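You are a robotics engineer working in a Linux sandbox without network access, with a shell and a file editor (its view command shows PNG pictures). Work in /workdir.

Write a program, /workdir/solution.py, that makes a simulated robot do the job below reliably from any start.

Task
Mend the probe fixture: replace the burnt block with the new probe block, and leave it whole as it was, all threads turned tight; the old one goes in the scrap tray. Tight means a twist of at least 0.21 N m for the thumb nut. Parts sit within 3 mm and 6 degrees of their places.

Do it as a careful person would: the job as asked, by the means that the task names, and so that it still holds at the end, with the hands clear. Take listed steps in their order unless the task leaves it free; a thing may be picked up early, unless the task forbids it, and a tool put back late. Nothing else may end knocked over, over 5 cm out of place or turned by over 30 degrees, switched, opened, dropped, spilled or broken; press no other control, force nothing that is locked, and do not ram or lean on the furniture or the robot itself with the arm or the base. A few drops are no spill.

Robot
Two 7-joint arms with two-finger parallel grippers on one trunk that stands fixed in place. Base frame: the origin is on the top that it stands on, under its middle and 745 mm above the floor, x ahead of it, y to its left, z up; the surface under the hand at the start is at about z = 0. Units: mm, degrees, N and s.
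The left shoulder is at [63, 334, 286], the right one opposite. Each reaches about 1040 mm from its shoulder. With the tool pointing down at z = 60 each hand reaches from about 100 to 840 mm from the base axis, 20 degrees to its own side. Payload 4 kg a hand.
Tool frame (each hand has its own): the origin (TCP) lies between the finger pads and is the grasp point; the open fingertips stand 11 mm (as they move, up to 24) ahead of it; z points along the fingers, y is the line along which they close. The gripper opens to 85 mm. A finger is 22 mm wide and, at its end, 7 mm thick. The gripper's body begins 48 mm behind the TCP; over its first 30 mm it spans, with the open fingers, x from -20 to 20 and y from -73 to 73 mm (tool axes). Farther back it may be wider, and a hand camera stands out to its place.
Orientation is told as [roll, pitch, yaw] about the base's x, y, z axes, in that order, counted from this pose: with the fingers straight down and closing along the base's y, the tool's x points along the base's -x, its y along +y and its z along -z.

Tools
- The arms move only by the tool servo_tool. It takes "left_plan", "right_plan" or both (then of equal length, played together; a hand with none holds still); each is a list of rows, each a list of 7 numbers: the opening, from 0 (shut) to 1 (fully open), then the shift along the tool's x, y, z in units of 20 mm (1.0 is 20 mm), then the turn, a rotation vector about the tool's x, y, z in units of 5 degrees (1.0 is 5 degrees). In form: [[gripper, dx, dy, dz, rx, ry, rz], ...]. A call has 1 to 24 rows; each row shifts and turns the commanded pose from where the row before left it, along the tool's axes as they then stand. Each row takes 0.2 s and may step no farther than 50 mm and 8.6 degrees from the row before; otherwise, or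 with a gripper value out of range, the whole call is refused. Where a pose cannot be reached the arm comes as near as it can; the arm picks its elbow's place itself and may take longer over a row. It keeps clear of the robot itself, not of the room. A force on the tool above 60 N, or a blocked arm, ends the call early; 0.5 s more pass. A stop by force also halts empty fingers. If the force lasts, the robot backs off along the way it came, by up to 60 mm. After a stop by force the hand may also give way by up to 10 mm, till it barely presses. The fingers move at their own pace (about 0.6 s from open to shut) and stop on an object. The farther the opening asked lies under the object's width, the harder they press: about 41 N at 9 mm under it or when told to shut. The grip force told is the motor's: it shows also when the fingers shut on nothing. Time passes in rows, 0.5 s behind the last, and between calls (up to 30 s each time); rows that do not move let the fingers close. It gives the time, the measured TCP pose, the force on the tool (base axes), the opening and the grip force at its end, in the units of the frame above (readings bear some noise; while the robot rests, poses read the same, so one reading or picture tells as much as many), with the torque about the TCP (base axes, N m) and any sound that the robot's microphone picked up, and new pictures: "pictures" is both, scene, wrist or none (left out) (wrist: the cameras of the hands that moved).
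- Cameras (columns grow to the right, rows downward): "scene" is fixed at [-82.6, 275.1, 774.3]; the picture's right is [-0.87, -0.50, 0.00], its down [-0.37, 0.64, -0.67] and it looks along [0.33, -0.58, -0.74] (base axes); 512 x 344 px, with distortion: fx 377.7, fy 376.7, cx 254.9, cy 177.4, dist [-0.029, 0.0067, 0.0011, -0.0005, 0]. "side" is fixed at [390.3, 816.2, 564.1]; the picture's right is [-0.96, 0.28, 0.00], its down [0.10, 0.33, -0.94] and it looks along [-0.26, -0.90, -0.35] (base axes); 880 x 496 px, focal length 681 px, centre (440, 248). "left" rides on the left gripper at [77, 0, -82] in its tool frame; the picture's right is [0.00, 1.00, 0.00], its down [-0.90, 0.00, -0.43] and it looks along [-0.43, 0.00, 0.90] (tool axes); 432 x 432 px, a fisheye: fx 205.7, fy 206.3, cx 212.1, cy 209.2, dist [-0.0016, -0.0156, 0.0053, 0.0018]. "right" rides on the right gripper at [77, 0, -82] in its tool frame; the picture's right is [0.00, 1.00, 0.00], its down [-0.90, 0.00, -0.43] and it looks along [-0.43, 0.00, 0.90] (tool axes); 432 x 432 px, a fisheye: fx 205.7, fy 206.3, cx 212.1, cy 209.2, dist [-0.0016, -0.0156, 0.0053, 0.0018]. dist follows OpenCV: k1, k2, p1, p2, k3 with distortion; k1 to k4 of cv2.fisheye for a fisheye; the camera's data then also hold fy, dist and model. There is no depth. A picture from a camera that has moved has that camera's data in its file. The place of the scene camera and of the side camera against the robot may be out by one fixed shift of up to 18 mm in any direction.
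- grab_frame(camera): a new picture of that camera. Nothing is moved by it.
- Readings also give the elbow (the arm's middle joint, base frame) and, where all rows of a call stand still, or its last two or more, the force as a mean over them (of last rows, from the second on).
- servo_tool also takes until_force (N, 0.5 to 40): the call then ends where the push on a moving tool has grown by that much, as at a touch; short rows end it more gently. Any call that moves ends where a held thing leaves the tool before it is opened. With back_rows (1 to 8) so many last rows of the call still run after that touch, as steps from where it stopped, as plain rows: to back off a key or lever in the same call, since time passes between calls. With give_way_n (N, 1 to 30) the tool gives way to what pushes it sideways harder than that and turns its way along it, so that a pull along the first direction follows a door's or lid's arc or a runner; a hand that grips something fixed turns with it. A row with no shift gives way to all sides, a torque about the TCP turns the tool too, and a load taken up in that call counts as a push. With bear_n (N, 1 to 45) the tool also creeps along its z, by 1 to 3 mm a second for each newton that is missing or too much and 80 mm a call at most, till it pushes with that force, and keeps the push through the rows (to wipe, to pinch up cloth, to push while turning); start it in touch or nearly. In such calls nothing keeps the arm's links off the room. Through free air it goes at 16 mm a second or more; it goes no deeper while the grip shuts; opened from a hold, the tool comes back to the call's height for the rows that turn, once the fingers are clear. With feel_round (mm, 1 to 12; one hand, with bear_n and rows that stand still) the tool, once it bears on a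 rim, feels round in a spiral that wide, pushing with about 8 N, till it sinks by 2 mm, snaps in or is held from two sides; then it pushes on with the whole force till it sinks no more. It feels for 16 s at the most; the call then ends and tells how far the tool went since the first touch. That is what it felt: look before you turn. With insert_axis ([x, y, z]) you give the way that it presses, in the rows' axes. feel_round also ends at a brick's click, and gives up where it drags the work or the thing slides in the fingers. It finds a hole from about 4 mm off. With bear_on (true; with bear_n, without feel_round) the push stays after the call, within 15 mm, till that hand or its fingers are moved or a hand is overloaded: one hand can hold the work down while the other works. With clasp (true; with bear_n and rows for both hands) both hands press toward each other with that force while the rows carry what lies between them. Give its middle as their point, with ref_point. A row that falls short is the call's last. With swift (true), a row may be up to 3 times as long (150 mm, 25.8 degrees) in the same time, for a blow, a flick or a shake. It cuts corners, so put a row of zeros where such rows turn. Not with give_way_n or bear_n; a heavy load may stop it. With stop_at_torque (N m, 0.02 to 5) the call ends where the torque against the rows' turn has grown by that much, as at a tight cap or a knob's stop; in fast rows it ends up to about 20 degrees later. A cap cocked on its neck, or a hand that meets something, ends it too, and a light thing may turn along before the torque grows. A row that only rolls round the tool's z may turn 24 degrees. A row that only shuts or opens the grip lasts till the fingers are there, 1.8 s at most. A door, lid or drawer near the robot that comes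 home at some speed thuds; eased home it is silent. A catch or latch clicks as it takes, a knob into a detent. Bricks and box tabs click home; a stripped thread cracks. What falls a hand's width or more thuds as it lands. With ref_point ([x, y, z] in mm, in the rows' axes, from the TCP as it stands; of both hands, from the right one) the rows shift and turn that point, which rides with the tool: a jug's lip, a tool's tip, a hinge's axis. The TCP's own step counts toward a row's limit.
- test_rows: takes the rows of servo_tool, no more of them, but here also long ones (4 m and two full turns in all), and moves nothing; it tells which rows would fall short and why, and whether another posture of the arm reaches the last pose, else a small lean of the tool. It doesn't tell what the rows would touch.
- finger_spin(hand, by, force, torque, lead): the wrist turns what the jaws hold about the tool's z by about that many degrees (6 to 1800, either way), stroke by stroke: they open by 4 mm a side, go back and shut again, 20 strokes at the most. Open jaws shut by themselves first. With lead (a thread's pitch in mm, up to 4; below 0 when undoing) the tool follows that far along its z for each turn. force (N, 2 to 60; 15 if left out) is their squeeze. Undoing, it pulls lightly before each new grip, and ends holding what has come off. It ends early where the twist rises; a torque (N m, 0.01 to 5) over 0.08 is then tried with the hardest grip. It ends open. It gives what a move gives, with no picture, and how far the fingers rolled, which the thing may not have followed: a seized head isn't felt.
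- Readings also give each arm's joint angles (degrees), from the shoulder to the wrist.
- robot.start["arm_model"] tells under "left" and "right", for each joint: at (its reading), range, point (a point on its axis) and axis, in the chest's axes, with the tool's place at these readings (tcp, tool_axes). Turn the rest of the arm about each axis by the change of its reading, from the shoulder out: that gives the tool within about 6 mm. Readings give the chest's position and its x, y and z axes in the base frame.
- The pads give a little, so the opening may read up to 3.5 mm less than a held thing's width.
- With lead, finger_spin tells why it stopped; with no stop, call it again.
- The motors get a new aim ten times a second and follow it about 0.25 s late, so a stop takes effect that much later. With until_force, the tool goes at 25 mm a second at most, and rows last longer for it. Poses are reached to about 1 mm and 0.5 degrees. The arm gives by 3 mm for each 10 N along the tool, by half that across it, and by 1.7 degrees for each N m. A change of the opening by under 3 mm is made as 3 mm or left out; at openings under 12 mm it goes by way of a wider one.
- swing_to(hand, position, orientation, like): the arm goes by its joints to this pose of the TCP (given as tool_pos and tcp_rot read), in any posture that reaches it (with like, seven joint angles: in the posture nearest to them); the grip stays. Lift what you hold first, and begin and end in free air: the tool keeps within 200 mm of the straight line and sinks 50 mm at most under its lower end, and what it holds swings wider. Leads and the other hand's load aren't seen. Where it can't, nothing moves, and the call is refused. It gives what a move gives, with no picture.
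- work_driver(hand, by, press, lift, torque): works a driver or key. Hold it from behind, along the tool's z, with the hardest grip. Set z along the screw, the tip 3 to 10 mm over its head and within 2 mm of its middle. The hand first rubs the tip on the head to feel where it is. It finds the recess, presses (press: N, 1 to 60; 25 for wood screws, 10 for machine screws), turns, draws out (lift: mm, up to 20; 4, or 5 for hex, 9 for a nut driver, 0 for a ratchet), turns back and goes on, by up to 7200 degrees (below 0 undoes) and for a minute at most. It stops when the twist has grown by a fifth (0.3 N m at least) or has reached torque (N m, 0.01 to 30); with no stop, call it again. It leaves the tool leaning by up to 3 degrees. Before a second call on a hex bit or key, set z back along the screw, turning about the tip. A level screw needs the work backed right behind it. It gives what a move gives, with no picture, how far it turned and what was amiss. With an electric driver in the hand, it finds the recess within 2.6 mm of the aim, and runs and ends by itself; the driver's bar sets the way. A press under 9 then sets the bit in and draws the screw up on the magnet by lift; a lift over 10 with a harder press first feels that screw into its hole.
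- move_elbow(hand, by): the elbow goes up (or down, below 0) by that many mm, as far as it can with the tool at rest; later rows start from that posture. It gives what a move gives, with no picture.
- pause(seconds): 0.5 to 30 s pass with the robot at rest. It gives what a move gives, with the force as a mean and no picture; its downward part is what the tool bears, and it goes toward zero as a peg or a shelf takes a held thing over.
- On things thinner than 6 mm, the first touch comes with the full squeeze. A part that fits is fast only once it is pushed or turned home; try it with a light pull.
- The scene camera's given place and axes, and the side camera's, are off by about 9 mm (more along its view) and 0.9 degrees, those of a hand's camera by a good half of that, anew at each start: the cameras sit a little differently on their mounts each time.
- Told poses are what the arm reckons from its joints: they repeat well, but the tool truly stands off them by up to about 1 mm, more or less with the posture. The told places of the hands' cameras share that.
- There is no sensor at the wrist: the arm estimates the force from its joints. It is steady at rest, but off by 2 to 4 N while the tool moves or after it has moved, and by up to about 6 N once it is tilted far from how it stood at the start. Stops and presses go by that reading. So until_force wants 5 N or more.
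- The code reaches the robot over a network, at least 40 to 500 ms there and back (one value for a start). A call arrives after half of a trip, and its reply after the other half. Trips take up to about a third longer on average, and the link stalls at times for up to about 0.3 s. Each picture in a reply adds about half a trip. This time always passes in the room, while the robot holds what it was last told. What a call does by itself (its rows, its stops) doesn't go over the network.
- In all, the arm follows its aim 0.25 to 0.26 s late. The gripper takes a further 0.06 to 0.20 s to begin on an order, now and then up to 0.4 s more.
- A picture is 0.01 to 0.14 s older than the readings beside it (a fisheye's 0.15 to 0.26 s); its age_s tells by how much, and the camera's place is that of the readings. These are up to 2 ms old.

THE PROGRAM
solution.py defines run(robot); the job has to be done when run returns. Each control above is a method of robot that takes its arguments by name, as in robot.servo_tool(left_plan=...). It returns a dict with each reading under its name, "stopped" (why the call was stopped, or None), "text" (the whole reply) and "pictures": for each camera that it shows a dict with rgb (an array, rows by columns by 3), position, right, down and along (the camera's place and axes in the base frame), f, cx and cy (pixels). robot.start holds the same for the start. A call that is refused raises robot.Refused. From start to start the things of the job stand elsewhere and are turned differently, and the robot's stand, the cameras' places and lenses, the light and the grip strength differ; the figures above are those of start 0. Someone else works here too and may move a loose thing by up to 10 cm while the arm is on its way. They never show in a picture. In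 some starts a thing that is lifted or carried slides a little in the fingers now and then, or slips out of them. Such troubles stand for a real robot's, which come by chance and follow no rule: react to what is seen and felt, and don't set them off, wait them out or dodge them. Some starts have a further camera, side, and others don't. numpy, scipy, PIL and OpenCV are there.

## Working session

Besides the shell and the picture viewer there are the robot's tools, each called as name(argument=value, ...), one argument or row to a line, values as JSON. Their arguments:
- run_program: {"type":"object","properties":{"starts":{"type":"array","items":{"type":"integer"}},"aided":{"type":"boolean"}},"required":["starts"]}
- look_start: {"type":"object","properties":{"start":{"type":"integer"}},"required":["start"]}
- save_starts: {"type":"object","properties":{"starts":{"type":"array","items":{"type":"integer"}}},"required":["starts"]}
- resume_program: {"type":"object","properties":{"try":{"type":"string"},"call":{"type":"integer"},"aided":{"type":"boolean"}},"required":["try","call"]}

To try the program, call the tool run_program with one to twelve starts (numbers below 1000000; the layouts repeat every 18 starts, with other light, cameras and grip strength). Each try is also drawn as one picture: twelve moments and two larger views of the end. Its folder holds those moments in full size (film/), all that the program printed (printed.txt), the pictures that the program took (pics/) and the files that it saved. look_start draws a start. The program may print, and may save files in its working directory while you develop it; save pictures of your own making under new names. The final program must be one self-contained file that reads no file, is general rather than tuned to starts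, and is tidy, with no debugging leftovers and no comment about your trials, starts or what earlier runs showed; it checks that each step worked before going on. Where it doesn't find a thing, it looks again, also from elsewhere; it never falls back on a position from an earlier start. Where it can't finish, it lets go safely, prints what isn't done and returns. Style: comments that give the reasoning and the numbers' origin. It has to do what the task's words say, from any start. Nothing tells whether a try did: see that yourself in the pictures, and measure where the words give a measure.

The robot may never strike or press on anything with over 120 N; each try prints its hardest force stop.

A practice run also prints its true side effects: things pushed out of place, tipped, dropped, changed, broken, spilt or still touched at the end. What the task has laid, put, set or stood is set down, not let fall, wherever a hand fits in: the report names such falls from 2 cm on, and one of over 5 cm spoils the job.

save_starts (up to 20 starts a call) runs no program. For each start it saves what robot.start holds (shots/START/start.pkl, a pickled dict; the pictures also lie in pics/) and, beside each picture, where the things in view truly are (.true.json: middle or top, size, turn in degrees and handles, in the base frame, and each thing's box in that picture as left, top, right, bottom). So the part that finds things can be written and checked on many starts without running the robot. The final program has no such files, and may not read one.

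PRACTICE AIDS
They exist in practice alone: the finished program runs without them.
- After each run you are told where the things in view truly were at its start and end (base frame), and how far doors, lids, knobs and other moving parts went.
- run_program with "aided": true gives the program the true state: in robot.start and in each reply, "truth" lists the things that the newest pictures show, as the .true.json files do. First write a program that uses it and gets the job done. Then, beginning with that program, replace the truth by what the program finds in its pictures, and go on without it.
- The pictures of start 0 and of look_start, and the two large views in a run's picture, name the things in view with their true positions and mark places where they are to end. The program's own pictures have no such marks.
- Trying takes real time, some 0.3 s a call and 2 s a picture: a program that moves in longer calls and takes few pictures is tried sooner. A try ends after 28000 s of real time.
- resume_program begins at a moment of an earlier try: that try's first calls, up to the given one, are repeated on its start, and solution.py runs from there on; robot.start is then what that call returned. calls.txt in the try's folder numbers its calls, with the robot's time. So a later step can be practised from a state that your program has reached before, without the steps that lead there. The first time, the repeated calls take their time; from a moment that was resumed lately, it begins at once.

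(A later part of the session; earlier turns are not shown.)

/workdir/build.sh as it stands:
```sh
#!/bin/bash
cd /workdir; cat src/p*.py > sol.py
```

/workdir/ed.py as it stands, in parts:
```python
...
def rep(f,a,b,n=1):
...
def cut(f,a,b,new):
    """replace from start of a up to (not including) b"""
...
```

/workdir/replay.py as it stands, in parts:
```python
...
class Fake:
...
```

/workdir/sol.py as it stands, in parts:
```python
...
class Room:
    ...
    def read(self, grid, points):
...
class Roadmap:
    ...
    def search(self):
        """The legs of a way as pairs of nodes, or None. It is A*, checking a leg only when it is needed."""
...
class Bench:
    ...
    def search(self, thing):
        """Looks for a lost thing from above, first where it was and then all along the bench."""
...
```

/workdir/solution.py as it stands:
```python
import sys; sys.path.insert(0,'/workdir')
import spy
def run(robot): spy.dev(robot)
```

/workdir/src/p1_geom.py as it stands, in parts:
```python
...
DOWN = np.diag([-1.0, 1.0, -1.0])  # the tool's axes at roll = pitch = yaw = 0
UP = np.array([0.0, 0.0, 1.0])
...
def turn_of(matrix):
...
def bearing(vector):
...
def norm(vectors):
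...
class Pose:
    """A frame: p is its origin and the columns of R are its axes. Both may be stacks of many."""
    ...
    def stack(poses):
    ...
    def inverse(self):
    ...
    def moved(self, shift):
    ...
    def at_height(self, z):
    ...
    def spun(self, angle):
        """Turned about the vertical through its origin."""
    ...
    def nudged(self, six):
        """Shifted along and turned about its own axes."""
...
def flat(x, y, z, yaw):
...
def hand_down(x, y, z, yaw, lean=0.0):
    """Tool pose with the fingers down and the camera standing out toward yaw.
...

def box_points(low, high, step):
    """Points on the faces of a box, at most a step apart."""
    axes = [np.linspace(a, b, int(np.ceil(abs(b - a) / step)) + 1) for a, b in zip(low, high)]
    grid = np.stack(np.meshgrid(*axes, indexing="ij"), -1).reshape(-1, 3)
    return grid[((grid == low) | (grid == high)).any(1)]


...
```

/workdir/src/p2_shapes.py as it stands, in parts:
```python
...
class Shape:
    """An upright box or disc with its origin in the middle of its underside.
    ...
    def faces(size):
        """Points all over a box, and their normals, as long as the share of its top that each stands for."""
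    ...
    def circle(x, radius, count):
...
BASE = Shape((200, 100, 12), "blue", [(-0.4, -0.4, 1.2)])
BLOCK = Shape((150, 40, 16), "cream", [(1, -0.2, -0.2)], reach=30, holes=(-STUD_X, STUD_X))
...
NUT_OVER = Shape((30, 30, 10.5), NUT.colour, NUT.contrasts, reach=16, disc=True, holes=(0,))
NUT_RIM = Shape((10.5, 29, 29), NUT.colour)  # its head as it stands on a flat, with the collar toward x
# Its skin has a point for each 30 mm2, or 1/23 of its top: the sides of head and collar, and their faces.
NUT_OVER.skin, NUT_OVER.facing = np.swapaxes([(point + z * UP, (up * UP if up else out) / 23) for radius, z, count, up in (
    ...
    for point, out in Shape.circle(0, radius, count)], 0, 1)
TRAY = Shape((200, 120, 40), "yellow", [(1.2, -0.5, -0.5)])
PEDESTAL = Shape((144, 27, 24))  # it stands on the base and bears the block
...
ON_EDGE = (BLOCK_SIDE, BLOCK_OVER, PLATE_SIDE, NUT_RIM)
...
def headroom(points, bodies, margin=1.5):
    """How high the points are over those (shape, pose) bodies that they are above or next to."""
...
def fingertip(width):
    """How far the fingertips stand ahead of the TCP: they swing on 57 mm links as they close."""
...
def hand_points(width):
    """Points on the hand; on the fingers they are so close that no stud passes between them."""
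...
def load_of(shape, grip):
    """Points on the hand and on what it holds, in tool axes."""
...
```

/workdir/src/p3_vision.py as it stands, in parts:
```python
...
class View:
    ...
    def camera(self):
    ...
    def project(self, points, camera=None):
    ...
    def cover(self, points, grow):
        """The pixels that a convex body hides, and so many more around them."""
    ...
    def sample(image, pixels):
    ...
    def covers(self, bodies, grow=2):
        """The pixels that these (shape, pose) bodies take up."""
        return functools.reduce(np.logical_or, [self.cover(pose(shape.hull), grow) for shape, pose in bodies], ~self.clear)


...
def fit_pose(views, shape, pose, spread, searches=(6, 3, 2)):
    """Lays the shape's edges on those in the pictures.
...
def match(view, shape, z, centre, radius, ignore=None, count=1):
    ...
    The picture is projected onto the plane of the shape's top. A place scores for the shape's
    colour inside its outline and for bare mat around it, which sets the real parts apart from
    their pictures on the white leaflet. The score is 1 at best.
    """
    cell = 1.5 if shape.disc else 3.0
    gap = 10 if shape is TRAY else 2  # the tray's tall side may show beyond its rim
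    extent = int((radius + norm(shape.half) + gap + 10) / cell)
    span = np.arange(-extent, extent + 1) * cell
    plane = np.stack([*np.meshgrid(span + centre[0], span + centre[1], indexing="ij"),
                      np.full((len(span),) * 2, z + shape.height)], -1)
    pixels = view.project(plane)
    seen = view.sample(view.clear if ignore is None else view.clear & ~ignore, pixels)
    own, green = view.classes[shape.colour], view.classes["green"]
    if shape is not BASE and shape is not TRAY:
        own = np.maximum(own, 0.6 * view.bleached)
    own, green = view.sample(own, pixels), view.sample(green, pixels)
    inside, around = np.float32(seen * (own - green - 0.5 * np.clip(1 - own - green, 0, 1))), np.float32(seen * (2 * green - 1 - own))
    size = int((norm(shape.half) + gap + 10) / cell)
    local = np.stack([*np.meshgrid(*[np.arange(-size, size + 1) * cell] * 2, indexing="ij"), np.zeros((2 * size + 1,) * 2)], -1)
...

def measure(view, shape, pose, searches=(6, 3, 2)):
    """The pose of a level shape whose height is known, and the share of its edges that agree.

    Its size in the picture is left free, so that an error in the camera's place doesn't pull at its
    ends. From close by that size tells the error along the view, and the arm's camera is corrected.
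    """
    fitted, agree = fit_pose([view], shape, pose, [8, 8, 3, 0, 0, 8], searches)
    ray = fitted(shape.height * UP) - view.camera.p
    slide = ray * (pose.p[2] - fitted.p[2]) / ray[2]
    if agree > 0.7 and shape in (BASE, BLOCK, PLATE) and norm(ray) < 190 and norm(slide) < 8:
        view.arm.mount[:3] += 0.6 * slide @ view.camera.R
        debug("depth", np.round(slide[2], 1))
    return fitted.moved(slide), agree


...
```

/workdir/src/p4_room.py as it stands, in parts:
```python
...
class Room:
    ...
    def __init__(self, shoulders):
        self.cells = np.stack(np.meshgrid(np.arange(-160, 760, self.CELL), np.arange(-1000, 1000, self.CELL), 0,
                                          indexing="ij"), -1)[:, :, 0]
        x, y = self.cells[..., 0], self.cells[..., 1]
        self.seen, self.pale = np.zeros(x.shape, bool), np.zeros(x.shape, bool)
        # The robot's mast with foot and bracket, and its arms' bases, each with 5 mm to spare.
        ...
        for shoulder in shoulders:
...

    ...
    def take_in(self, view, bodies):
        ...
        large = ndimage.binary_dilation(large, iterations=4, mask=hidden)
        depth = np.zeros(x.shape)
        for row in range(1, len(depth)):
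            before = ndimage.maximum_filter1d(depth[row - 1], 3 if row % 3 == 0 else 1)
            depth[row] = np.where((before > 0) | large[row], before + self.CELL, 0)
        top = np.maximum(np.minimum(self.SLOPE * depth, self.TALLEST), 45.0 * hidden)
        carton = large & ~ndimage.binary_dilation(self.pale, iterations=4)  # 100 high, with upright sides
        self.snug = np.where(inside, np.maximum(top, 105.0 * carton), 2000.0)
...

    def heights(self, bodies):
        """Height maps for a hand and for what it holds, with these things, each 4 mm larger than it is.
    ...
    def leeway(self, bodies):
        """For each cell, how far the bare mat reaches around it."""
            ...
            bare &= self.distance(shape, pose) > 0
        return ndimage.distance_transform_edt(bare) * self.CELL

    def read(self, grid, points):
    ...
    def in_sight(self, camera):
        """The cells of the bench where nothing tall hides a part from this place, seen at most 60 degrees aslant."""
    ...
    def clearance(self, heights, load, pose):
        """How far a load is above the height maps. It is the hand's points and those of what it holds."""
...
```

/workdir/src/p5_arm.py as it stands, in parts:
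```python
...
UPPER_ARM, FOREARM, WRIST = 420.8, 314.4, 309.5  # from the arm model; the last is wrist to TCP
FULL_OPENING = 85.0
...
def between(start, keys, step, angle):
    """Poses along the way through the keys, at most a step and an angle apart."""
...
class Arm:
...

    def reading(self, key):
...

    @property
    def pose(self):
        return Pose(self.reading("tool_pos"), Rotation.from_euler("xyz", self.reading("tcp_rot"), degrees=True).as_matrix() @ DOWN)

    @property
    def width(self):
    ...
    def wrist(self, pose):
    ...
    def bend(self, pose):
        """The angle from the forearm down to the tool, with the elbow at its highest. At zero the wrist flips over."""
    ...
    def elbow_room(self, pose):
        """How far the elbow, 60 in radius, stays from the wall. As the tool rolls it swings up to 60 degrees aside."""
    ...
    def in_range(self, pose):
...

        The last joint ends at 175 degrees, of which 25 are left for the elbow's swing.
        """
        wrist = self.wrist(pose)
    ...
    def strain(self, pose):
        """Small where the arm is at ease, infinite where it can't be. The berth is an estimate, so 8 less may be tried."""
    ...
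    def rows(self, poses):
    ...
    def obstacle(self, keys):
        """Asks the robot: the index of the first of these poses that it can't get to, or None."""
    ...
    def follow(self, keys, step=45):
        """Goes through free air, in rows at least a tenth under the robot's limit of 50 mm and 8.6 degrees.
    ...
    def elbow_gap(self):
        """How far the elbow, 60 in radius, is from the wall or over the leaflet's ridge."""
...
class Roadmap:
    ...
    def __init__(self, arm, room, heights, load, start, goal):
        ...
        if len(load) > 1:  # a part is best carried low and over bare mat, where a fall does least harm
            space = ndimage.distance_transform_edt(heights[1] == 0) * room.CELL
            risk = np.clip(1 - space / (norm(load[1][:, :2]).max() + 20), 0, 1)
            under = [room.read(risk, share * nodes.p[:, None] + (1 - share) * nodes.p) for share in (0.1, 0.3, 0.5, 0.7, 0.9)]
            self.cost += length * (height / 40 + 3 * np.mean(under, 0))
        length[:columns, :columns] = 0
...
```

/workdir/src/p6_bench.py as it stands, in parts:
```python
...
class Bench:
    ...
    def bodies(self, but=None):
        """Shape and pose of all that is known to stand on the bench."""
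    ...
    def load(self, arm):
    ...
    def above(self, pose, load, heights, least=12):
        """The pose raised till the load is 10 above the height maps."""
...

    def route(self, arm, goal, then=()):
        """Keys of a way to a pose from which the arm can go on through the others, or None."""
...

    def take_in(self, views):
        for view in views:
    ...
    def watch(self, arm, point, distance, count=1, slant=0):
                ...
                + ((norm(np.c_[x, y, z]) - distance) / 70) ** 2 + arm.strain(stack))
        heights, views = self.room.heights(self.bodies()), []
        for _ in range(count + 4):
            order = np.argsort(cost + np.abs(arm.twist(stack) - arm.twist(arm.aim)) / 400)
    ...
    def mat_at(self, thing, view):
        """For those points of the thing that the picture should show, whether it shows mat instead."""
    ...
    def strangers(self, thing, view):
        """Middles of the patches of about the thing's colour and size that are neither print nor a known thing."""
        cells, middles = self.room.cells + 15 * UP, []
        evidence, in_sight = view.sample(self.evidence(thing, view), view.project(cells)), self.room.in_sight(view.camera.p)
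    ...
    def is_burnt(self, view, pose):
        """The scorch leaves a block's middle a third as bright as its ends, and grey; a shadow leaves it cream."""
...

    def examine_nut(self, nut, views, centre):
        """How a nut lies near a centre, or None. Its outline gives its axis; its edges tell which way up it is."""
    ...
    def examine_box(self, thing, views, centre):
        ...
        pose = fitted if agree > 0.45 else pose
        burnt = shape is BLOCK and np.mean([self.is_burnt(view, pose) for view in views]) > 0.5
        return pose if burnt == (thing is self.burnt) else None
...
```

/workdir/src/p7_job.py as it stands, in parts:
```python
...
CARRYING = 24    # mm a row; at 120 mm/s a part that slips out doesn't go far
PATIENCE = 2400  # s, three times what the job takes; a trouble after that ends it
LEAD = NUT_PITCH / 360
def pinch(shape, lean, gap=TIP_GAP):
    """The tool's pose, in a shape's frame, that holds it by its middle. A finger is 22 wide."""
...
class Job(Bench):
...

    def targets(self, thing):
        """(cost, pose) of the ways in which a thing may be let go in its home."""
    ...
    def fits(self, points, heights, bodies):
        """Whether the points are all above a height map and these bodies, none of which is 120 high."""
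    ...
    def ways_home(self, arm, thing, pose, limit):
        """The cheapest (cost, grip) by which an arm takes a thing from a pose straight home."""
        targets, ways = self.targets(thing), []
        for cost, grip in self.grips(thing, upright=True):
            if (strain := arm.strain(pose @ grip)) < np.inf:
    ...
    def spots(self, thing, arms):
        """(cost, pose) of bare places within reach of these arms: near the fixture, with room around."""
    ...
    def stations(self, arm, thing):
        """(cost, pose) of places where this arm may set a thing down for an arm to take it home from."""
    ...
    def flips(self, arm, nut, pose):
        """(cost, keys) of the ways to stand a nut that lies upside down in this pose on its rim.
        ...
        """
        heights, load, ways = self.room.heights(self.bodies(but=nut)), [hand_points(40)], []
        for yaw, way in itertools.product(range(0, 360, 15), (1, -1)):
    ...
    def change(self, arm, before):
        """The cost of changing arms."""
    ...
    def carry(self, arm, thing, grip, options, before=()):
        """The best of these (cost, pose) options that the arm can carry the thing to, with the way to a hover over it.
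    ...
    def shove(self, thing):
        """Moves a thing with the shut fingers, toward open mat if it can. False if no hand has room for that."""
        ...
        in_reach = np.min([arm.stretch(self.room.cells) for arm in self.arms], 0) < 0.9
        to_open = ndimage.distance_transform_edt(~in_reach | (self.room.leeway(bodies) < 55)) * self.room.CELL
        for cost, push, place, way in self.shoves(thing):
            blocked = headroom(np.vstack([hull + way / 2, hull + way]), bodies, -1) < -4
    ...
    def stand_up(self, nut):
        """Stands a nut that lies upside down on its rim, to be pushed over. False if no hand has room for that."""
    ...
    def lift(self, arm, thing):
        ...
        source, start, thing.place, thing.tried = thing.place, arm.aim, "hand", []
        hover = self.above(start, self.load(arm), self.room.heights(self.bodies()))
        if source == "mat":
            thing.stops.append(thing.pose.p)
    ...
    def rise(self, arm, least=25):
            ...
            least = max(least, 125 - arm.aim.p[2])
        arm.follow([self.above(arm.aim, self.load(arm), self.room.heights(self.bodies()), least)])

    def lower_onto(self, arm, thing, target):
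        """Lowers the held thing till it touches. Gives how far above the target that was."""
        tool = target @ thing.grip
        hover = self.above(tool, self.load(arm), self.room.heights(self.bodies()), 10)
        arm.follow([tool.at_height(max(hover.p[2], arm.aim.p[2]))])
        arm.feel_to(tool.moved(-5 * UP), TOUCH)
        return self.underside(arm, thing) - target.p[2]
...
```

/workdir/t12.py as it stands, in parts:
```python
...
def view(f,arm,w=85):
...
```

```bash
cd /workdir; cat > mkfinal.py <<'E'
# builds the self-contained program from src/ without the dev log lines
import glob,re
src=''.join(open(f).read() for f in sorted(glob.glob('/workdir/src/p*.py')))
out=[l for l in src.split('\n') if not re.search(r'\bdebug\b',l)]
open('/workdir/final.py','w').write('\n'.join(out))
compile('\n'.join(out),'final.py','exec')
E
python mkfinal.py; python -m pyflakes final.py 2>&1 | head; python -m flake8 --version 2>&1 | head -1; python -m pycodestyle --version 2>&1 | head -1; awk 'length>120' final.py | wc -l; awk 'length>120 {print FILENAME":"FNR":"length": "$0}' src/p*.py | grep -v debug | sed 's/^src\///' | cut -c1-200
```

```text
python3.13: No module named pyflakes
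python3.13: No module named flake8
python3.13: No module named pycodestyle
50
p1_geom.py:95:121:         """Heading of the x axis. A tool points down; there it is read off the y axis, so that it holds in a lean too."""
p2_shapes.py:46:122:             spans = [[way / 2] if i == axis else (np.arange(count) + 0.5) / count - 0.5 for i, count in enumerate(counts)]
p2_shapes.py:82:123: NUT_OVER.skin, NUT_OVER.facing = np.swapaxes([(point + z * UP, (up * UP if up else out) / 23) for radius, z, count, up in (
p2_shapes.py:83:126:     (15, 2.6, 16, 0), (15, 7.9, 16, 0), (8, 13.2, 8, 0), (12.5, 0, 14, -1), (7, 0, 8, -1), (12, 10.5, 16, 1), (6.3, 16, 6, 1))
p3_vision.py:75:123:         return functools.reduce(np.logical_or, [self.cover(pose(shape.hull), grow) for shape, pose in bodies], ~self.clear)
p3_vision.py:163:134:     inside, around = np.float32(seen * (own - green - 0.5 * np.clip(1 - own - green, 0, 1))), np.float32(seen * (2 * green - 1 - own))
p3_vision.py:165:128:     local = np.stack([*np.meshgrid(*[np.arange(-size, size + 1) * cell] * 2, indexing="ij"), np.zeros((2 * size + 1,) * 2)], -1)
p3_vision.py:171:121:         body, ring = np.float32((d < -1) & (d > (-16 if shape is BASE else -10))), np.float32((d > gap) & (d < gap + 10))
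p4_room.py:63:122:         self.openness = ndimage.distance_transform_edt((self.fixed < 60) & (self.robot == 0) & (x > xs.min())) * self.CELL
p5_arm.py:58:131:         return Pose(self.reading("tool_pos"), Rotation.from_euler("xyz", self.reading("tcp_rot"), degrees=True).as_matrix() @ DOWN)
p5_arm.py:83:132:         forearm = np.arctan2(wrist[..., 2], out) + np.arcsin((length ** 2 + FOREARM ** 2 - UPPER_ARM ** 2) / (2 * length * FOREARM))
p5_arm.py:114:123:         """Small where the arm is at ease, infinite where it can't be. The berth is an estimate, so 8 less may be tried."""
p5_arm.py:116:124:         strain = 3 * stretch ** 8 + 2 * twist ** 4 + np.maximum(3 - berth, 0) / 6 + np.maximum(12 - self.bend(pose), 0) / 10
p5_arm.py:131:122:         return [[self.opening / FULL_OPENING, *(step.p / 20).tolist(), *(turn_of(step.R) / 5).tolist()] for step in steps]
p5_arm.py:139:124:         text = self.link("test_rows", **{f"{self.name}_plan": self.rows([keys[i] for i in moves])})["text"] if moves else ""
p5_arm.py:167:131:                 count = 24 if self.elbow_room(ahead).min() > 30 and self.elbow_gap() > 140 and ahead.R[:, 2, 2].max() < -0.9 else 6
p5_arm.py:256:126:             under = [room.read(risk, share * nodes.p[:, None] + (1 - share) * nodes.p) for share in (0.1, 0.3, 0.5, 0.7, 0.9)]
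p6_bench.py:26:127:         bodies = [(thing.shape, thing.pose) for thing in self.things if thing is not but and thing.place not in (None, "hand")]
p6_bench.py:93:124:         """Pictures of a point from about this distance and slant, each from another side, as far as the hand gets there."""
p6_bench.py:106:129:             best = next((i for i in order[cost[order] < 7] if self.room.clearance(heights, self.load(arm), poses[i]) > 12), None)
p6_bench.py:182:122:         elif astray and self.mat_at(thing, view).sum() < len(shape.inner) / 2:  # its edges don't show against a pale part
p6_bench.py:217:124:         evidence, in_sight = view.sample(self.evidence(thing, view), view.project(cells)), self.room.in_sight(view.camera.p)
p6_bench.py:220:127:             whole, seen = (np.bincount(labels[part], minlength=count + 1) * self.room.CELL ** 2 / np.prod(thing.shape.size[:2])
p6_bench.py:222:126:             middles += [cells[patches & in_sight & (labels == i)].mean(0) for i in np.flatnonzero((seen > 0.2) & (whole < 4))]
p6_bench.py:227:139:         middle, ends = (0.01 + np.median([view.sample(view.rgb[..., i], view.project(pose([[x, y, BLOCK.height] for x in xs for y in ys])))
p6_bench.py:228:140:                                    for i in (1, 2)], 1) for xs, ys in (((-20, -10, 0, 10, 20), (-11, 11)), ((-52, -45, 45, 52), (-15, 15))))
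p6_bench.py:245:128:         if filled < 0.2 or own < 0.3 or filled + own < 0.75 or around > 0.2:  # something white, or a corner of something larger
p6_bench.py:268:128:             return pose.nudged([0, 0, 0, 0, 0, 180 * (pose.R[2, 1] > 0)]).nudged([0, shape.half[1], shape.height / 2, 90, 0, 0])
p7_job.py:36:126:             leans, shifts = (0, 10, -10, 20, -20, 30, -30, -40)[:5 if shape in ON_EDGE else 8], (0, 15, -15, 30, -30, 45, -45)
p7_job.py:37:123:         lifts = (0, 2.5, 5) if thing.place == "astray" and gap < 20 else (0,)  # a shallower grip, to clear what it lies on
p7_job.py:39:132:             yield abs(lean) / 12 + abs(shift) / 12 + lift / 2, flat(0, 0, lift, spin) @ pinch(shape, lean, gap).moved([shift, 0, 0])
p7_job.py:52:124:         return (points[:, 2] >= self.room.read(heights, points)).all() and headroom(points[points[:, 2] < 120], bodies) >= 0
p7_job.py:74:122:                 strains = arm.strain(Pose.stack([target @ grip for _, target in targets])) + [last for last, _ in targets]
p7_job.py:121:125:         if thing.shape in ON_EDGE:  # a block tips off its side or its pins from 23 degrees on, so it is let go leaning by 35
p7_job.py:123:123:             return [(cost, spot.spun(spin) @ leaning) for cost, spot in self.spots(thing, [arm])[:20] for spin in (0, 180)]
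p7_job.py:148:126:                 if self.room.clearance(heights, load, sweep).min() > 3 and self.room.clearance(heights, load, ends).min() > 0:
p7_job.py:161:127:         start, load, heights = (before or [arm.aim])[-1], load_of(thing.shape, grip), self.room.heights(self.bodies(but=thing))
p7_job.py:200:142:             hover = self.above(near, self.load(arm), self.room.heights(self.bodies()), 0 if thing.shape in ON_EDGE else thing.shape.reach / 2)
p7_job.py:203:130:                 if self.carry(arm, thing, grip, self.targets(thing) if direct else stations(arm), [*keys, near, tool, lifted])[1]:
p7_job.py:211:122:         """(cost, whether it is a push, the fingertips' place, their way) of the moves that may get a thing to lie better.
p7_job.py:218:129:         for x, yaw in itertools.product((0,) if thing in self.nuts else (-50, 50), range(0, 360, 45)):  # clear of a block's pins
p7_job.py:237:125:                 start = hand_down(*place, bearing(way) + side, lean).nudged([-11 * np.sign(lean), 0, -fingertip(0), 0, 0, 0])
p7_job.py:242:135:                 if self.fits(np.vstack([pose(hand_points(0)) for pose in between(start, [start, end], 8, 1)]), self.room.snug, bodies):
p7_job.py:249:127:             if keys := self.route(arm, self.above(start, self.load(arm), self.room.heights(self.bodies())), then=[start, end]):
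p7_job.py:265:136:         ways = [(cost + self.change(arm, self.active), arm, keys) for arm in self.arms for cost, keys in self.flips(arm, nut, nut.pose)]
p7_job.py:293:127:         """The pads give, so the opening reads up to 3.5 less than the thing's width. On its side a block's pins may add 14."""
p7_job.py:297:133:         if thing.shape is NUT_RIM and self.shove(thing) or thing.shape is NUT_OVER and thing.place == "mat" and self.stand_up(thing):
p7_job.py:369:125:             limits.append(next((a for a in angles[::-1] if arm.obstacle([arm.aim.spun(a / 2), arm.aim.spun(a)]) is None), 0))
p7_job.py:468:132:             fits.append(fit_pose([view], thing.shape, view.tool.nudged([shift, 0, drop, 0, tip, 0]) @ thing.grip.inverse(), spread))
p7_job.py:511:132:         if headroom(spot(thing.shape.hull), self.bodies(), 5) < 0 or self.lower_onto(arm, thing, spot) > 7:  # the plate is 10 thick
```

```bash
cd /workdir; cp -r src src_bak_032; cat replay.py; cat ed.py
```

```text
import pickle,importlib.util,sys
class Stop(BaseException): pass
class Fake:
    class Refused(Exception): pass
    def __init__(s,run,upto):
        f=open(f'/workdir/runs/{run}/replies.pkl','rb'); s.start=pickle.load(f); s.R=[]; s.n=0; s.upto=upto; s.free=False
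        try:
            while True: s.R.append(pickle.load(f))
        except EOFError: pass
    def __getattr__(s,name):
        def call(**kw):
            if s.free and name=='test_rows': return dict(text='every row is in reach',stopped=None)
            if s.n>=s.upto or s.n>=len(s.R) or s.R[s.n][0]!=name: raise Stop(s.n,name)
            s.n+=1; return s.R[s.n-1][1]
        return call
def replay(run,upto,used=True,quiet=True):
    """runs the program on the logged replies; gives (module, job) as they stood before call upto+1"""
    sp=importlib.util.spec_from_file_location('m',f'/workdir/runs/{run}/sol_used.py' if used else '/workdir/sol.py'); m=importlib.util.module_from_spec(sp); sp.loader.exec_module(m)
    if quiet: m.print=lambda *a:None
    r=Fake(run,upto); j=m.Job(r)
    try: j.mend()
    except Stop as e:
        if e.args[0]<upto: print('diverged',e.args)
    except m.Trouble as t: print('trouble',t)
    r.free=True; m.print=print
    return m,j
import sys
def rep(f,a,b,n=1):
    p='/workdir/src/'+f; s=open(p).read()
    assert s.count(a)>=1,('missing',f,a[:70])
    assert n==0 or s.count(a)==n,('count',s.count(a),f,a[:70])
    open(p,'w').write(s.replace(a,b))
def cut(f,a,b,new):
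    """replace from start of a up to (not including) b"""
    p='/workdir/src/'+f; s=open(p).read(); i=s.index(a); j=s.index(b,i+1) if b else len(s)
    open(p,'w').write(s[:i]+new+s[j:])
```

```bash
cd /workdir; cat > /tmp/tidy1.py <<'E'
import sys; sys.path.insert(0,'/workdir')
from ed import *
f='p1_geom.py'
rep(f,'''"""Heading of the x axis. A tool points down; there it is read off the y axis, so that it holds in a lean too."""''',
 '''"""Heading of the x axis. For a tool, which points down, it is read off the y axis, to hold in a lean too."""''')

f='p2_shapes.py'
rep(f,'''            spans = [[way / 2] if i == axis else (np.arange(count) + 0.5) / count - 0.5 for i, count in enumerate(counts)]
''','''            spans = [(np.arange(count) + 0.5) / count - 0.5 for count in counts]
            spans[axis] = [way / 2]
''')
cut(f,'# Its skin has a point for each','TRAY = Shape(','''# Its skin has a point for each 30 mm2, or 1/23 of its top. They lie on rings of (radius, z, count, way up):
# around the head and the collar, and on their faces.
NUT_RINGS = ((15, 2.6, 16, 0), (15, 7.9, 16, 0), (8, 13.2, 8, 0),
             (12.5, 0, 14, -1), (7, 0, 8, -1), (12, 10.5, 16, 1), (6.3, 16, 6, 1))
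NUT_OVER.skin, NUT_OVER.facing = np.swapaxes([(point + z * UP, (up * UP if up else out) / 23)
                                              for radius, z, count, up in NUT_RINGS
                                              for point, out in Shape.circle(0, radius, count)], 0, 1)
''')

f='p3_vision.py'
rep(f,'''        return functools.reduce(np.logical_or, [self.cover(pose(shape.hull), grow) for shape, pose in bodies], ~self.clear)
''','''        return np.any([~self.clear] + [self.cover(pose(shape.hull), grow) for shape, pose in bodies], 0)
''')
rep(f,'''"""The pixels that these (shape, pose) bodies take up."""''','''"""The pixels that the hand or these (shape, pose) bodies take up."""''')
rep(f,'''    inside, around = np.float32(seen * (own - green - 0.5 * np.clip(1 - own - green, 0, 1))), np.float32(seen * (2 * green - 1 - own))
''','''    inside = np.float32(seen * (own - green - 0.5 * np.clip(1 - own - green, 0, 1)))
    around = np.float32(seen * (2 * green - 1 - own))
''')
rep(f,'''    local = np.stack([*np.meshgrid(*[np.arange(-size, size + 1) * cell] * 2, indexing="ij"), np.zeros((2 * size + 1,) * 2)], -1)
''','''    local = level_grid(*[np.arange(-size, size + 1) * cell] * 2, 0)
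''')
rep(f,'''    plane = np.stack([*np.meshgrid(span + centre[0], span + centre[1], indexing="ij"),
                      np.full((len(span),) * 2, z + shape.height)], -1)
''','''    plane = level_grid(span + centre[0], span + centre[1], z + shape.height)
''')
rep('p1_geom.py','''def box_points(low''','''def level_grid(xs, ys, z):
    return np.stack(np.meshgrid(xs, ys, z, indexing="ij"), -1)[:, :, 0]


def box_points(low''')
rep(f,'''        body, ring = np.float32((d < -1) & (d > (-16 if shape is BASE else -10))), np.float32((d > gap) & (d < gap + 10))
''','''        body = np.float32((d < -1) & (d > (-16 if shape is BASE else -10)))
        ring = np.float32((d > gap) & (d < gap + 10))
''')

f='p4_room.py'
rep(f,'''        self.cells = np.stack(np.meshgrid(np.arange(-160, 760, self.CELL), np.arange(-1000, 1000, self.CELL), 0,
                                          indexing="ij"), -1)[:, :, 0]
''','''        self.cells = level_grid(np.arange(-160, 760, self.CELL), np.arange(-1000, 1000, self.CELL), 0)
''')
rep(f,'''        self.openness = ndimage.distance_transform_edt((self.fixed < 60) & (self.robot == 0) & (x > xs.min())) * self.CELL
''','''        self.openness = self.depth((self.fixed < 60) & (self.robot == 0) & (x > xs.min()))
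''')
rep(f,'''        return ndimage.distance_transform_edt(bare) * self.CELL
''','''        return self.depth(bare)
''')
rep(f,'''    def take_in(self''','''    def depth(self, area):
        """How far each cell of an area is from its border."""
        return ndimage.distance_transform_edt(area) * self.CELL

    def take_in(self''')
rep(f,'''        depth = np.zeros(x.shape)
        for row in range(1, len(depth)):
            before = ndimage.maximum_filter1d(depth[row - 1], 3 if row % 3 == 0 else 1)
            depth[row] = np.where((before > 0) | large[row], before + self.CELL, 0)
        top = np.maximum(np.minimum(self.SLOPE * depth, self.TALLEST), 45.0 * hidden)
''','''        behind = np.zeros(x.shape)
        for row in range(1, len(behind)):
            before = ndimage.maximum_filter1d(behind[row - 1], 3 if row % 3 == 0 else 1)
            behind[row] = np.where((before > 0) | large[row], before + self.CELL, 0)
        top = np.maximum(np.minimum(self.SLOPE * behind, self.TALLEST), 45.0 * hidden)
''')

f='p5_arm.py'
rep(f,'''        return Pose(self.reading("tool_pos"), Rotation.from_euler("xyz", self.reading("tcp_rot"), degrees=True).as_matrix() @ DOWN)
''','''        rotation = Rotation.from_euler("xyz", self.reading("tcp_rot"), degrees=True)
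        return Pose(self.reading("tool_pos"), rotation.as_matrix() @ DOWN)
''')
rep(f,'''        forearm = np.arctan2(wrist[..., 2], out) + np.arcsin((length ** 2 + FOREARM ** 2 - UPPER_ARM ** 2) / (2 * length * FOREARM))
        return np.degrees(forearm - np.arctan2((pose.R[..., :2, 2] * wrist[..., :2]).sum(-1) / out, -pose.R[..., 2, 2]))
''','''        fold = np.arcsin((length ** 2 + FOREARM ** 2 - UPPER_ARM ** 2) / (2 * length * FOREARM))
        lean = np.arctan2((pose.R[..., :2, 2] * wrist[..., :2]).sum(-1) / out, -pose.R[..., 2, 2])
        return np.degrees(np.arctan2(wrist[..., 2], out) + fold - lean)
''')
rep(f,'''        The last joint ends at 175 degrees, of which 25 are left for the elbow's swing.
''','''        The last joint ends at 175 degrees, of which 25 are left for the elbow's swing. The wrist must not flip.
''')
rep(f,'''"""Small where the arm is at ease, infinite where it can't be. The berth is an estimate, so 8 less may be tried."""''',
'''"""Small where the arm is at ease, growing near each of its limits and infinite beyond them.

        The berth is an estimate, so 8 less may be tried.
        """''')
rep(f,'''        strain = 3 * stretch ** 8 + 2 * twist ** 4 + np.maximum(3 - berth, 0) / 6 + np.maximum(12 - self.bend(pose), 0) / 10
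''','''        strain = (3 * stretch ** 8 + 2 * twist ** 4
                  + np.maximum(3 - berth, 0) / 6 + np.maximum(12 - self.bend(pose), 0) / 10)
''')
rep(f,'''        return [[self.opening / FULL_OPENING, *(step.p / 20).tolist(), *(turn_of(step.R) / 5).tolist()] for step in steps]
''','''        return [np.r_[self.opening / FULL_OPENING, step.p / 20, turn_of(step.R) / 5].tolist() for step in steps]
''')
rep(f,'''        text = self.link("test_rows", **{f"{self.name}_plan": self.rows([keys[i] for i in moves])})["text"] if moves else ""
        short = re.search(r"row (\\d+)", text)
''','''        rows = self.rows([keys[i] for i in moves])
        short = rows and re.search(r"row (\\d+)", self.link("test_rows", **{f"{self.name}_plan": rows})["text"])
''')
rep(f,'''                count = 24 if self.elbow_room(ahead).min() > 30 and self.elbow_gap() > 140 and ahead.R[:, 2, 2].max() < -0.9 else 6
''','''                easy = self.elbow_room(ahead).min() > 30 and self.elbow_gap() > 140 and ahead.R[:, 2, 2].max() < -0.9
                count = 24 if easy else 6
''')
rep(f,'''            space = ndimage.distance_transform_edt(heights[1] == 0) * room.CELL
            risk = np.clip(1 - space / (norm(load[1][:, :2]).max() + 20), 0, 1)
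            under = [room.read(risk, share * nodes.p[:, None] + (1 - share) * nodes.p) for share in (0.1, 0.3, 0.5, 0.7, 0.9)]
''','''            risk = np.clip(1 - room.depth(heights[1] == 0) / (norm(load[1][:, :2]).max() + 20), 0, 1)
            under = [room.read(risk, share * nodes.p[:, None] + (1 - share) * nodes.p)
                     for share in (0.1, 0.3, 0.5, 0.7, 0.9)]
''')

f='p6_bench.py'
rep(f,'''        bodies = [(thing.shape, thing.pose) for thing in self.things if thing is not but and thing.place not in (None, "hand")]
''','''        bodies = [(thing.shape, thing.pose) for thing in self.things
                  if thing is not but and thing.place not in (None, "hand")]
''')
rep(f,'''"""Pictures of a point from about this distance and slant, each from another side, as far as the hand gets there."""''',
'''"""Pictures of a point from about this distance and slant, each from another side that the hand gets to."""''')
rep(f,'''        heights, views = self.room.heights(self.bodies()), []
''','''        heights, load, views = self.room.heights(self.bodies()), self.load(arm), []
''')
rep(f,'''            best = next((i for i in order[cost[order] < 7] if self.room.clearance(heights, self.load(arm), poses[i]) > 12), None)
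''','''            best = next((i for i in order[cost[order] < 7] if self.room.clearance(heights, load, poses[i]) > 12), None)
''')
rep(f,'''        elif astray and self.mat_at(thing, view).sum() < len(shape.inner) / 2:  # its edges don't show against a pale part
            return True
''','''        elif astray and self.mat_at(thing, view).sum() < len(shape.inner) / 2:
            return True  # its edges don't show against a pale part
''')
cut(f,'''        cells, middles = self.room.cells + 15 * UP, []''','''    def examine_nut''','''        cells, in_sight, middles = self.room.cells + 15 * UP, self.room.in_sight(view.camera.p), []
        evidence = view.sample(self.evidence(thing, view), view.project(cells))
        share = self.room.CELL ** 2 / np.prod(thing.shape.size[:2])  # of the thing's top that a cell makes up
        for patches in (evidence > 0.8, evidence > 0):  # without and with glare
            labels, count = ndimage.label(ndimage.binary_dilation(patches))
            shown = patches & in_sight
            whole, seen = (share * np.bincount(labels[part], minlength=count + 1) for part in (patches, shown))
            middles += [cells[shown & (labels == i)].mean(0) for i in np.flatnonzero((seen > 0.2) & (whole < 4))]
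        return middles

''')
rep(f,'self.is_burnt(view, pose)','is_burnt(view, pose)')
rep('p3_vision.py','''def measure(view, shape''','''def is_burnt(view, pose):
    """The scorch leaves a block's middle a third as bright as its ends, and grey; a shadow leaves it cream."""
    def green_and_blue(xs, ys):
        pixels = view.project(pose([[x, y, BLOCK.height] for x in xs for y in ys]))
        return 0.01 + np.median([view.sample(view.rgb[..., i], pixels) for i in (1, 2)], 1)

    middle, ends = green_and_blue((-20, -10, 0, 10, 20), (-11, 11)), green_and_blue((-52, -45, 45, 52), (-15, 15))
    return middle[0] / ends[0] - 1.5 * np.log(middle[1] / middle[0] / 0.78) < 0.5


def measure(view, shape''')
rep(f,'''        if filled < 0.2 or own < 0.3 or filled + own < 0.75 or around > 0.2:  # something white, or a corner of something larger
            return None
''','''        if filled < 0.2 or own < 0.3 or filled + own < 0.75 or around > 0.2:
            return None  # it is something white, or a corner of something larger
''')
rep(f,'''            return pose.nudged([0, 0, 0, 0, 0, 180 * (pose.R[2, 1] > 0)]).nudged([0, shape.half[1], shape.height / 2, 90, 0, 0])
''','''            pose = pose.nudged([0, 0, 0, 0, 0, 180 * (pose.R[2, 1] > 0)])
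            return pose.nudged([0, shape.half[1], shape.height / 2, 90, 0, 0])
''')

f='p7_job.py'
cut(f,'''            leans, shifts = (0, 10, -10''','''    def targets''','''            leans = (0, 10, -10, 20, -20) + (() if shape in ON_EDGE else (30, -30, -40))
            shifts = (0, 15, -15, 30, -30, 45, -45)
        # A part that lies astray may need a shallower grip, to clear what it lies on.
        lifts = (0, 2.5, 5) if thing.place == "astray" and gap < 20 else (0,)
        for spin, lean, shift, lift in itertools.product(shape.symmetry, leans, shifts, lifts):
            grip = flat(0, 0, lift, spin) @ pinch(shape, lean, gap).moved([shift, 0, 0])
            yield abs(lean) / 12 + abs(shift) / 12 + lift / 2, grip

''')
rep(f,'''        return (points[:, 2] >= self.room.read(heights, points)).all() and headroom(points[points[:, 2] < 120], bodies) >= 0
''','''        z = points[:, 2]
        return (z >= self.room.read(heights, points)).all() and headroom(points[z < 120], bodies) >= 0
''')
rep(f,'''        targets, ways = self.targets(thing), []
''','''        (costs, targets), ways = zip(*self.targets(thing)), []
''')
rep(f,'''                strains = arm.strain(Pose.stack([target @ grip for _, target in targets])) + [last for last, _ in targets]
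                ways += [(cost + strain + strains[i], cost + targets[i][0], grip, targets[i][1])
''','''                strains = arm.strain(Pose.stack([target @ grip for target in targets])) + costs
                ways += [(cost + strain + strains[i], cost + costs[i], grip, targets[i])
''')
rep(f,'''        if thing.shape in ON_EDGE:  # a block tips off its side or its pins from 23 degrees on, so it is let go leaning by 35
''','''        if thing.shape in ON_EDGE:
            # A block tips off its side or its pins from 23 degrees on, so it is let go leaning by 35.
''')
rep(f,'''            return [(cost, spot.spun(spin) @ leaning) for cost, spot in self.spots(thing, [arm])[:20] for spin in (0, 180)]
''','''            return [(cost, spot.spun(spin) @ leaning)
                    for cost, spot in self.spots(thing, [arm])[:20] for spin in (0, 180)]
''')
rep(f,'''                if self.room.clearance(heights, load, sweep).min() > 3 and self.room.clearance(heights, load, ends).min() > 0:
''','''                if all(self.room.clearance(heights, load, poses).min() > gap for poses, gap in ((sweep, 3), (ends, 0))):
''')
rep(f,'''        start, load, heights = (before or [arm.aim])[-1], load_of(thing.shape, grip), self.room.heights(self.bodies(but=thing))
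''','''        start, load, heights = (before or [arm.aim])[-1], load_of(thing.shape, grip), self.heights(but=thing)
''')
rep(f,'''            hover = self.above(near, self.load(arm), self.room.heights(self.bodies()), 0 if thing.shape in ON_EDGE else thing.shape.reach / 2)
''','''            hover = self.hover(arm, near, 0 if thing.shape in ON_EDGE else thing.shape.reach / 2)
''')
rep(f,'''                if self.carry(arm, thing, grip, self.targets(thing) if direct else stations(arm), [*keys, near, tool, lifted])[1]:
''','''                options = self.targets(thing) if direct else stations(arm)
                if self.carry(arm, thing, grip, options, [*keys, near, tool, lifted])[1]:
''')
rep(f,'''"""(cost, whether it is a push, the fingertips' place, their way) of the moves that may get a thing to lie better.
''','''"""(cost, whether it is a push, the fingertips' place, their way) of moves that may get a thing to lie better.
''')
rep(f,'''        for x, yaw in itertools.product((0,) if thing in self.nuts else (-50, 50), range(0, 360, 45)):  # clear of a block's pins
''','''        places = (0,) if thing in self.nuts else (-50, 50)  # clear of a block's pins
        for x, yaw in itertools.product(places, range(0, 360, 45)):
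''')
rep(f,'''                start = hand_down(*place, bearing(way) + side, lean).nudged([-11 * np.sign(lean), 0, -fingertip(0), 0, 0, 0])
''','''                start = hand_down(*place, bearing(way) + side, lean) @ Pose([-11 * np.sign(lean), 0, -fingertip(0)])
''')
rep(f,'''                if self.fits(np.vstack([pose(hand_points(0)) for pose in between(start, [start, end], 8, 1)]), self.room.snug, bodies):
''','''                swept = np.vstack([pose(hand_points(0)) for pose in between(start, [start, end], 8, 1)])
                if self.fits(swept, self.room.snug, bodies):
''')
rep(f,'''self.route(arm, self.above(start, self.load(arm), self.room.heights(self.bodies())), then=[start, end]):''','''self.route(arm, self.hover(arm, start), then=[start, end]):''')
rep(f,'''        to_open = ndimage.distance_transform_edt(~in_reach | (self.room.leeway(bodies) < 55)) * self.room.CELL
''','''        to_open = self.room.depth(~in_reach | (self.room.leeway(bodies) < 55))
''')
rep(f,'''        ways = [(cost + self.change(arm, self.active), arm, keys) for arm in self.arms for cost, keys in self.flips(arm, nut, nut.pose)]
''','''        ways = [(cost + self.change(arm, self.active), arm, keys)
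                for arm in self.arms for cost, keys in self.flips(arm, nut, nut.pose)]
''')
rep(f,'''"""The pads give, so the opening reads up to 3.5 less than the thing's width. On its side a block's pins may add 14."""''',
'''"""The pads give, so the opening reads up to 3.5 under the width. On its side, a block's pins may add 14."""''')
rep(f,'''        if thing.shape is NUT_RIM and self.shove(thing) or thing.shape is NUT_OVER and thing.place == "mat" and self.stand_up(thing):
            return
''','''        """Grips a thing and lifts it, or moves it so that this can be done next."""
        if thing.shape is NUT_RIM and self.shove(thing):
            return
        if thing.shape is NUT_OVER and thing.place == "mat" and self.stand_up(thing):
            return
''')
rep(f,'''            limits.append(next((a for a in angles[::-1] if arm.obstacle([arm.aim.spun(a / 2), arm.aim.spun(a)]) is None), 0))
''','''            confirmed = (a for a in angles[::-1] if arm.obstacle([arm.aim.spun(a / 2), arm.aim.spun(a)]) is None)
            limits.append(next(confirmed, 0))
''')
rep(f,'''            fits.append(fit_pose([view], thing.shape, view.tool.nudged([shift, 0, drop, 0, tip, 0]) @ thing.grip.inverse(), spread))
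''','''            guess = view.tool.nudged([shift, 0, drop, 0, tip, 0]) @ thing.grip.inverse()
            fits.append(fit_pose([view], thing.shape, guess, spread))
''')
rep(f,'''        if headroom(spot(thing.shape.hull), self.bodies(), 5) < 0 or self.lower_onto(arm, thing, spot) > 7:  # the plate is 10 thick
''','''        # The thinnest thing that it could land on is the plate, with 10.
        if headroom(spot(thing.shape.hull), self.bodies(), 5) < 0 or self.lower_onto(arm, thing, spot) > 7:
''')
rep(f,'''        hover = self.above(start, self.load(arm), self.room.heights(self.bodies()))
''','''        hover = self.hover(arm, start)
''')
rep(f,'''self.above(arm.aim, self.load(arm), self.room.heights(self.bodies()), least)''','''self.hover(arm, arm.aim, least)''')
rep(f,'''        hover = self.above(tool, self.load(arm), self.room.heights(self.bodies()), 10)
        arm.follow([tool.at_height(max(hover.p[2], arm.aim.p[2]))])
''','''        arm.follow([tool.at_height(max(self.hover(arm, tool, 10).p[2], arm.aim.p[2]))])
''')
rep(f,'self.room.heights(self.bodies(but=thing))','self.heights(but=thing)',0)
rep(f,'self.room.heights(self.bodies(but=nut))','self.heights(but=nut)',0)
f='p6_bench.py'
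rep(f,'self.room.heights(self.bodies())','self.heights()',0)
rep(f,'''    @property
    def held(self):''','''    def heights(self, but=None):
        return self.room.heights(self.bodies(but))

    @property
    def held(self):''')
rep(f,'''    def route(self''','''    def hover(self, arm, pose, least=12):
        """The same for an arm with what it holds now."""
        return self.above(pose, self.load(arm), self.heights(), least)

    def route(self''')
E
python /tmp/tidy1.py && ./build.sh && python mkfinal.py; awk 'length>120 {print FNR": "$0}' final.py; grep -n "room.heights" final.py; wc -l final.py
cat > same.py <<'E'
# replays logged runs with the old and the new program and compares the calls
import sys,pickle,importlib.util,numpy as np,builtins
from replay import Fake,Stop
class Rec(Fake):
    def __getattr__(s,name):
        c=Fake.__getattr__(s,name)
        def call(**kw):
            s.calls.append((name,kw)); return c(**kw)
        return call
def go(run,path):
    sp=importlib.util.spec_from_file_location('m',path); m=importlib.util.module_from_spec(sp); sp.loader.exec_module(m); out=[]
    m.print=lambda *a: out.append(a[0])
    r=Rec(run,10**6); r.calls=[]
    try: m.run(r)
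    except Stop as e: out.append(('stop',e.args))
    return r.calls,out,len(r.R)
def eq(a,b):
    if isinstance(a,dict): return a.keys()==b.keys() and all(eq(a[k],b[k]) for k in a)
    if isinstance(a,(list,float)): return np.shape(a)==np.shape(b) and np.allclose(a,b,atol=1e-4)
    return a==b
run=sys.argv[1]
a,oa,n=go(run,sys.argv[2] if len(sys.argv)>2 else f'runs/{run}/sol_used.py'); b,ob,_=go(run,'final.py')
bad=next((i for i,(x,y) in enumerate(zip(a,b)) if x[0]!=y[0] or not eq(x[1],y[1])),None)
print(run,n,len(a),len(b),'first difference',bad,oa==ob,ob[-1])
E
nproc
```

```text
1032:        return self.room.heights(self.bodies(but))
1997 final.py
2
```

```bash
cd /workdir; time (printf '%s\n' 032_start36 032_start50 032_start52 032_start53 | xargs -P2 -n1 python same.py)
```

```text
032_start50 264 264 264 first difference None True The fixture is mended.
032_start36 362 362 362 first difference None True The fixture is mended.
032_start52 348 348 348 first difference None True The fixture is mended.
032_start53 329 329 329 first difference None True The fixture is mended.
real	1m58.097s
user	3m44.247s
sys	0m1.574s
```

```bash
cd /workdir; cat > unused.py <<'E'
import ast,collections,sys
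src=open('final.py').read(); t=ast.parse(src)
names=collections.Counter()
for n in ast.walk(t):
    if isinstance(n,ast.Name) and isinstance(n.ctx,ast.Load): names[n.id]+=1
    if isinstance(n,ast.Attribute) and isinstance(n.ctx,ast.Load): names[n.attr]+=1
for n in ast.walk(t):
    if isinstance(n,(ast.FunctionDef,ast.ClassDef)) and not names[n.name] and not n.name.startswith('__'): print('unused def',n.name)
    if isinstance(n,ast.Attribute) and isinstance(n.ctx,ast.Store) and not names[n.attr]: print('unused attr',n.attr,n.lineno)
    if isinstance(n,ast.alias) and not names[n.asname or n.name]: print('unused import',n.name)
    if isinstance(n,ast.FunctionDef):
        loads={m.id for m in ast.walk(n) if isinstance(m,ast.Name) and isinstance(m.ctx,ast.Load)}
        for m in ast.walk(n):
            if isinstance(m,ast.Name) and isinstance(m.ctx,ast.Store) and m.id not in loads and m.id!='_': print('unused local',n.name,m.id,m.lineno)
        for a in n.args.args:
            if a.arg not in loads and a.arg!='self': print('unused arg',n.name,a.arg)
        if 'self' in [a.arg for a in n.args.args] and 'self' not in loads: print('no self',n.name)
for n in t.body:
    if isinstance(n,ast.Assign):
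        for m in ast.walk(n):
            if isinstance(m,ast.Name) and isinstance(m.ctx,ast.Store) and not names[m.id]: print('unused global',m.id)
E
python unused.py; grep -n -i "trial\|start [0-9]\|earlier\|run [0-9]\|TODO\|debug\|truth" final.py
```

```text
unused def run
no self lookout
no self note
no self grips
no self change
no self holds
no self stroke
no self tighten
no self underside
```

```bash
cd /workdir; python - <<'E'
from ed import *
rep('p7_job.py','PATIENCE = 2400  # s, three times what the job takes; a trouble after that ends it','PATIENCE = 2400  # s, about three times what all the moves add up to; a trouble after that ends the job')
E
./build.sh; python mkfinal.py; cp final.py solution.py
```

```text
(no output)
```

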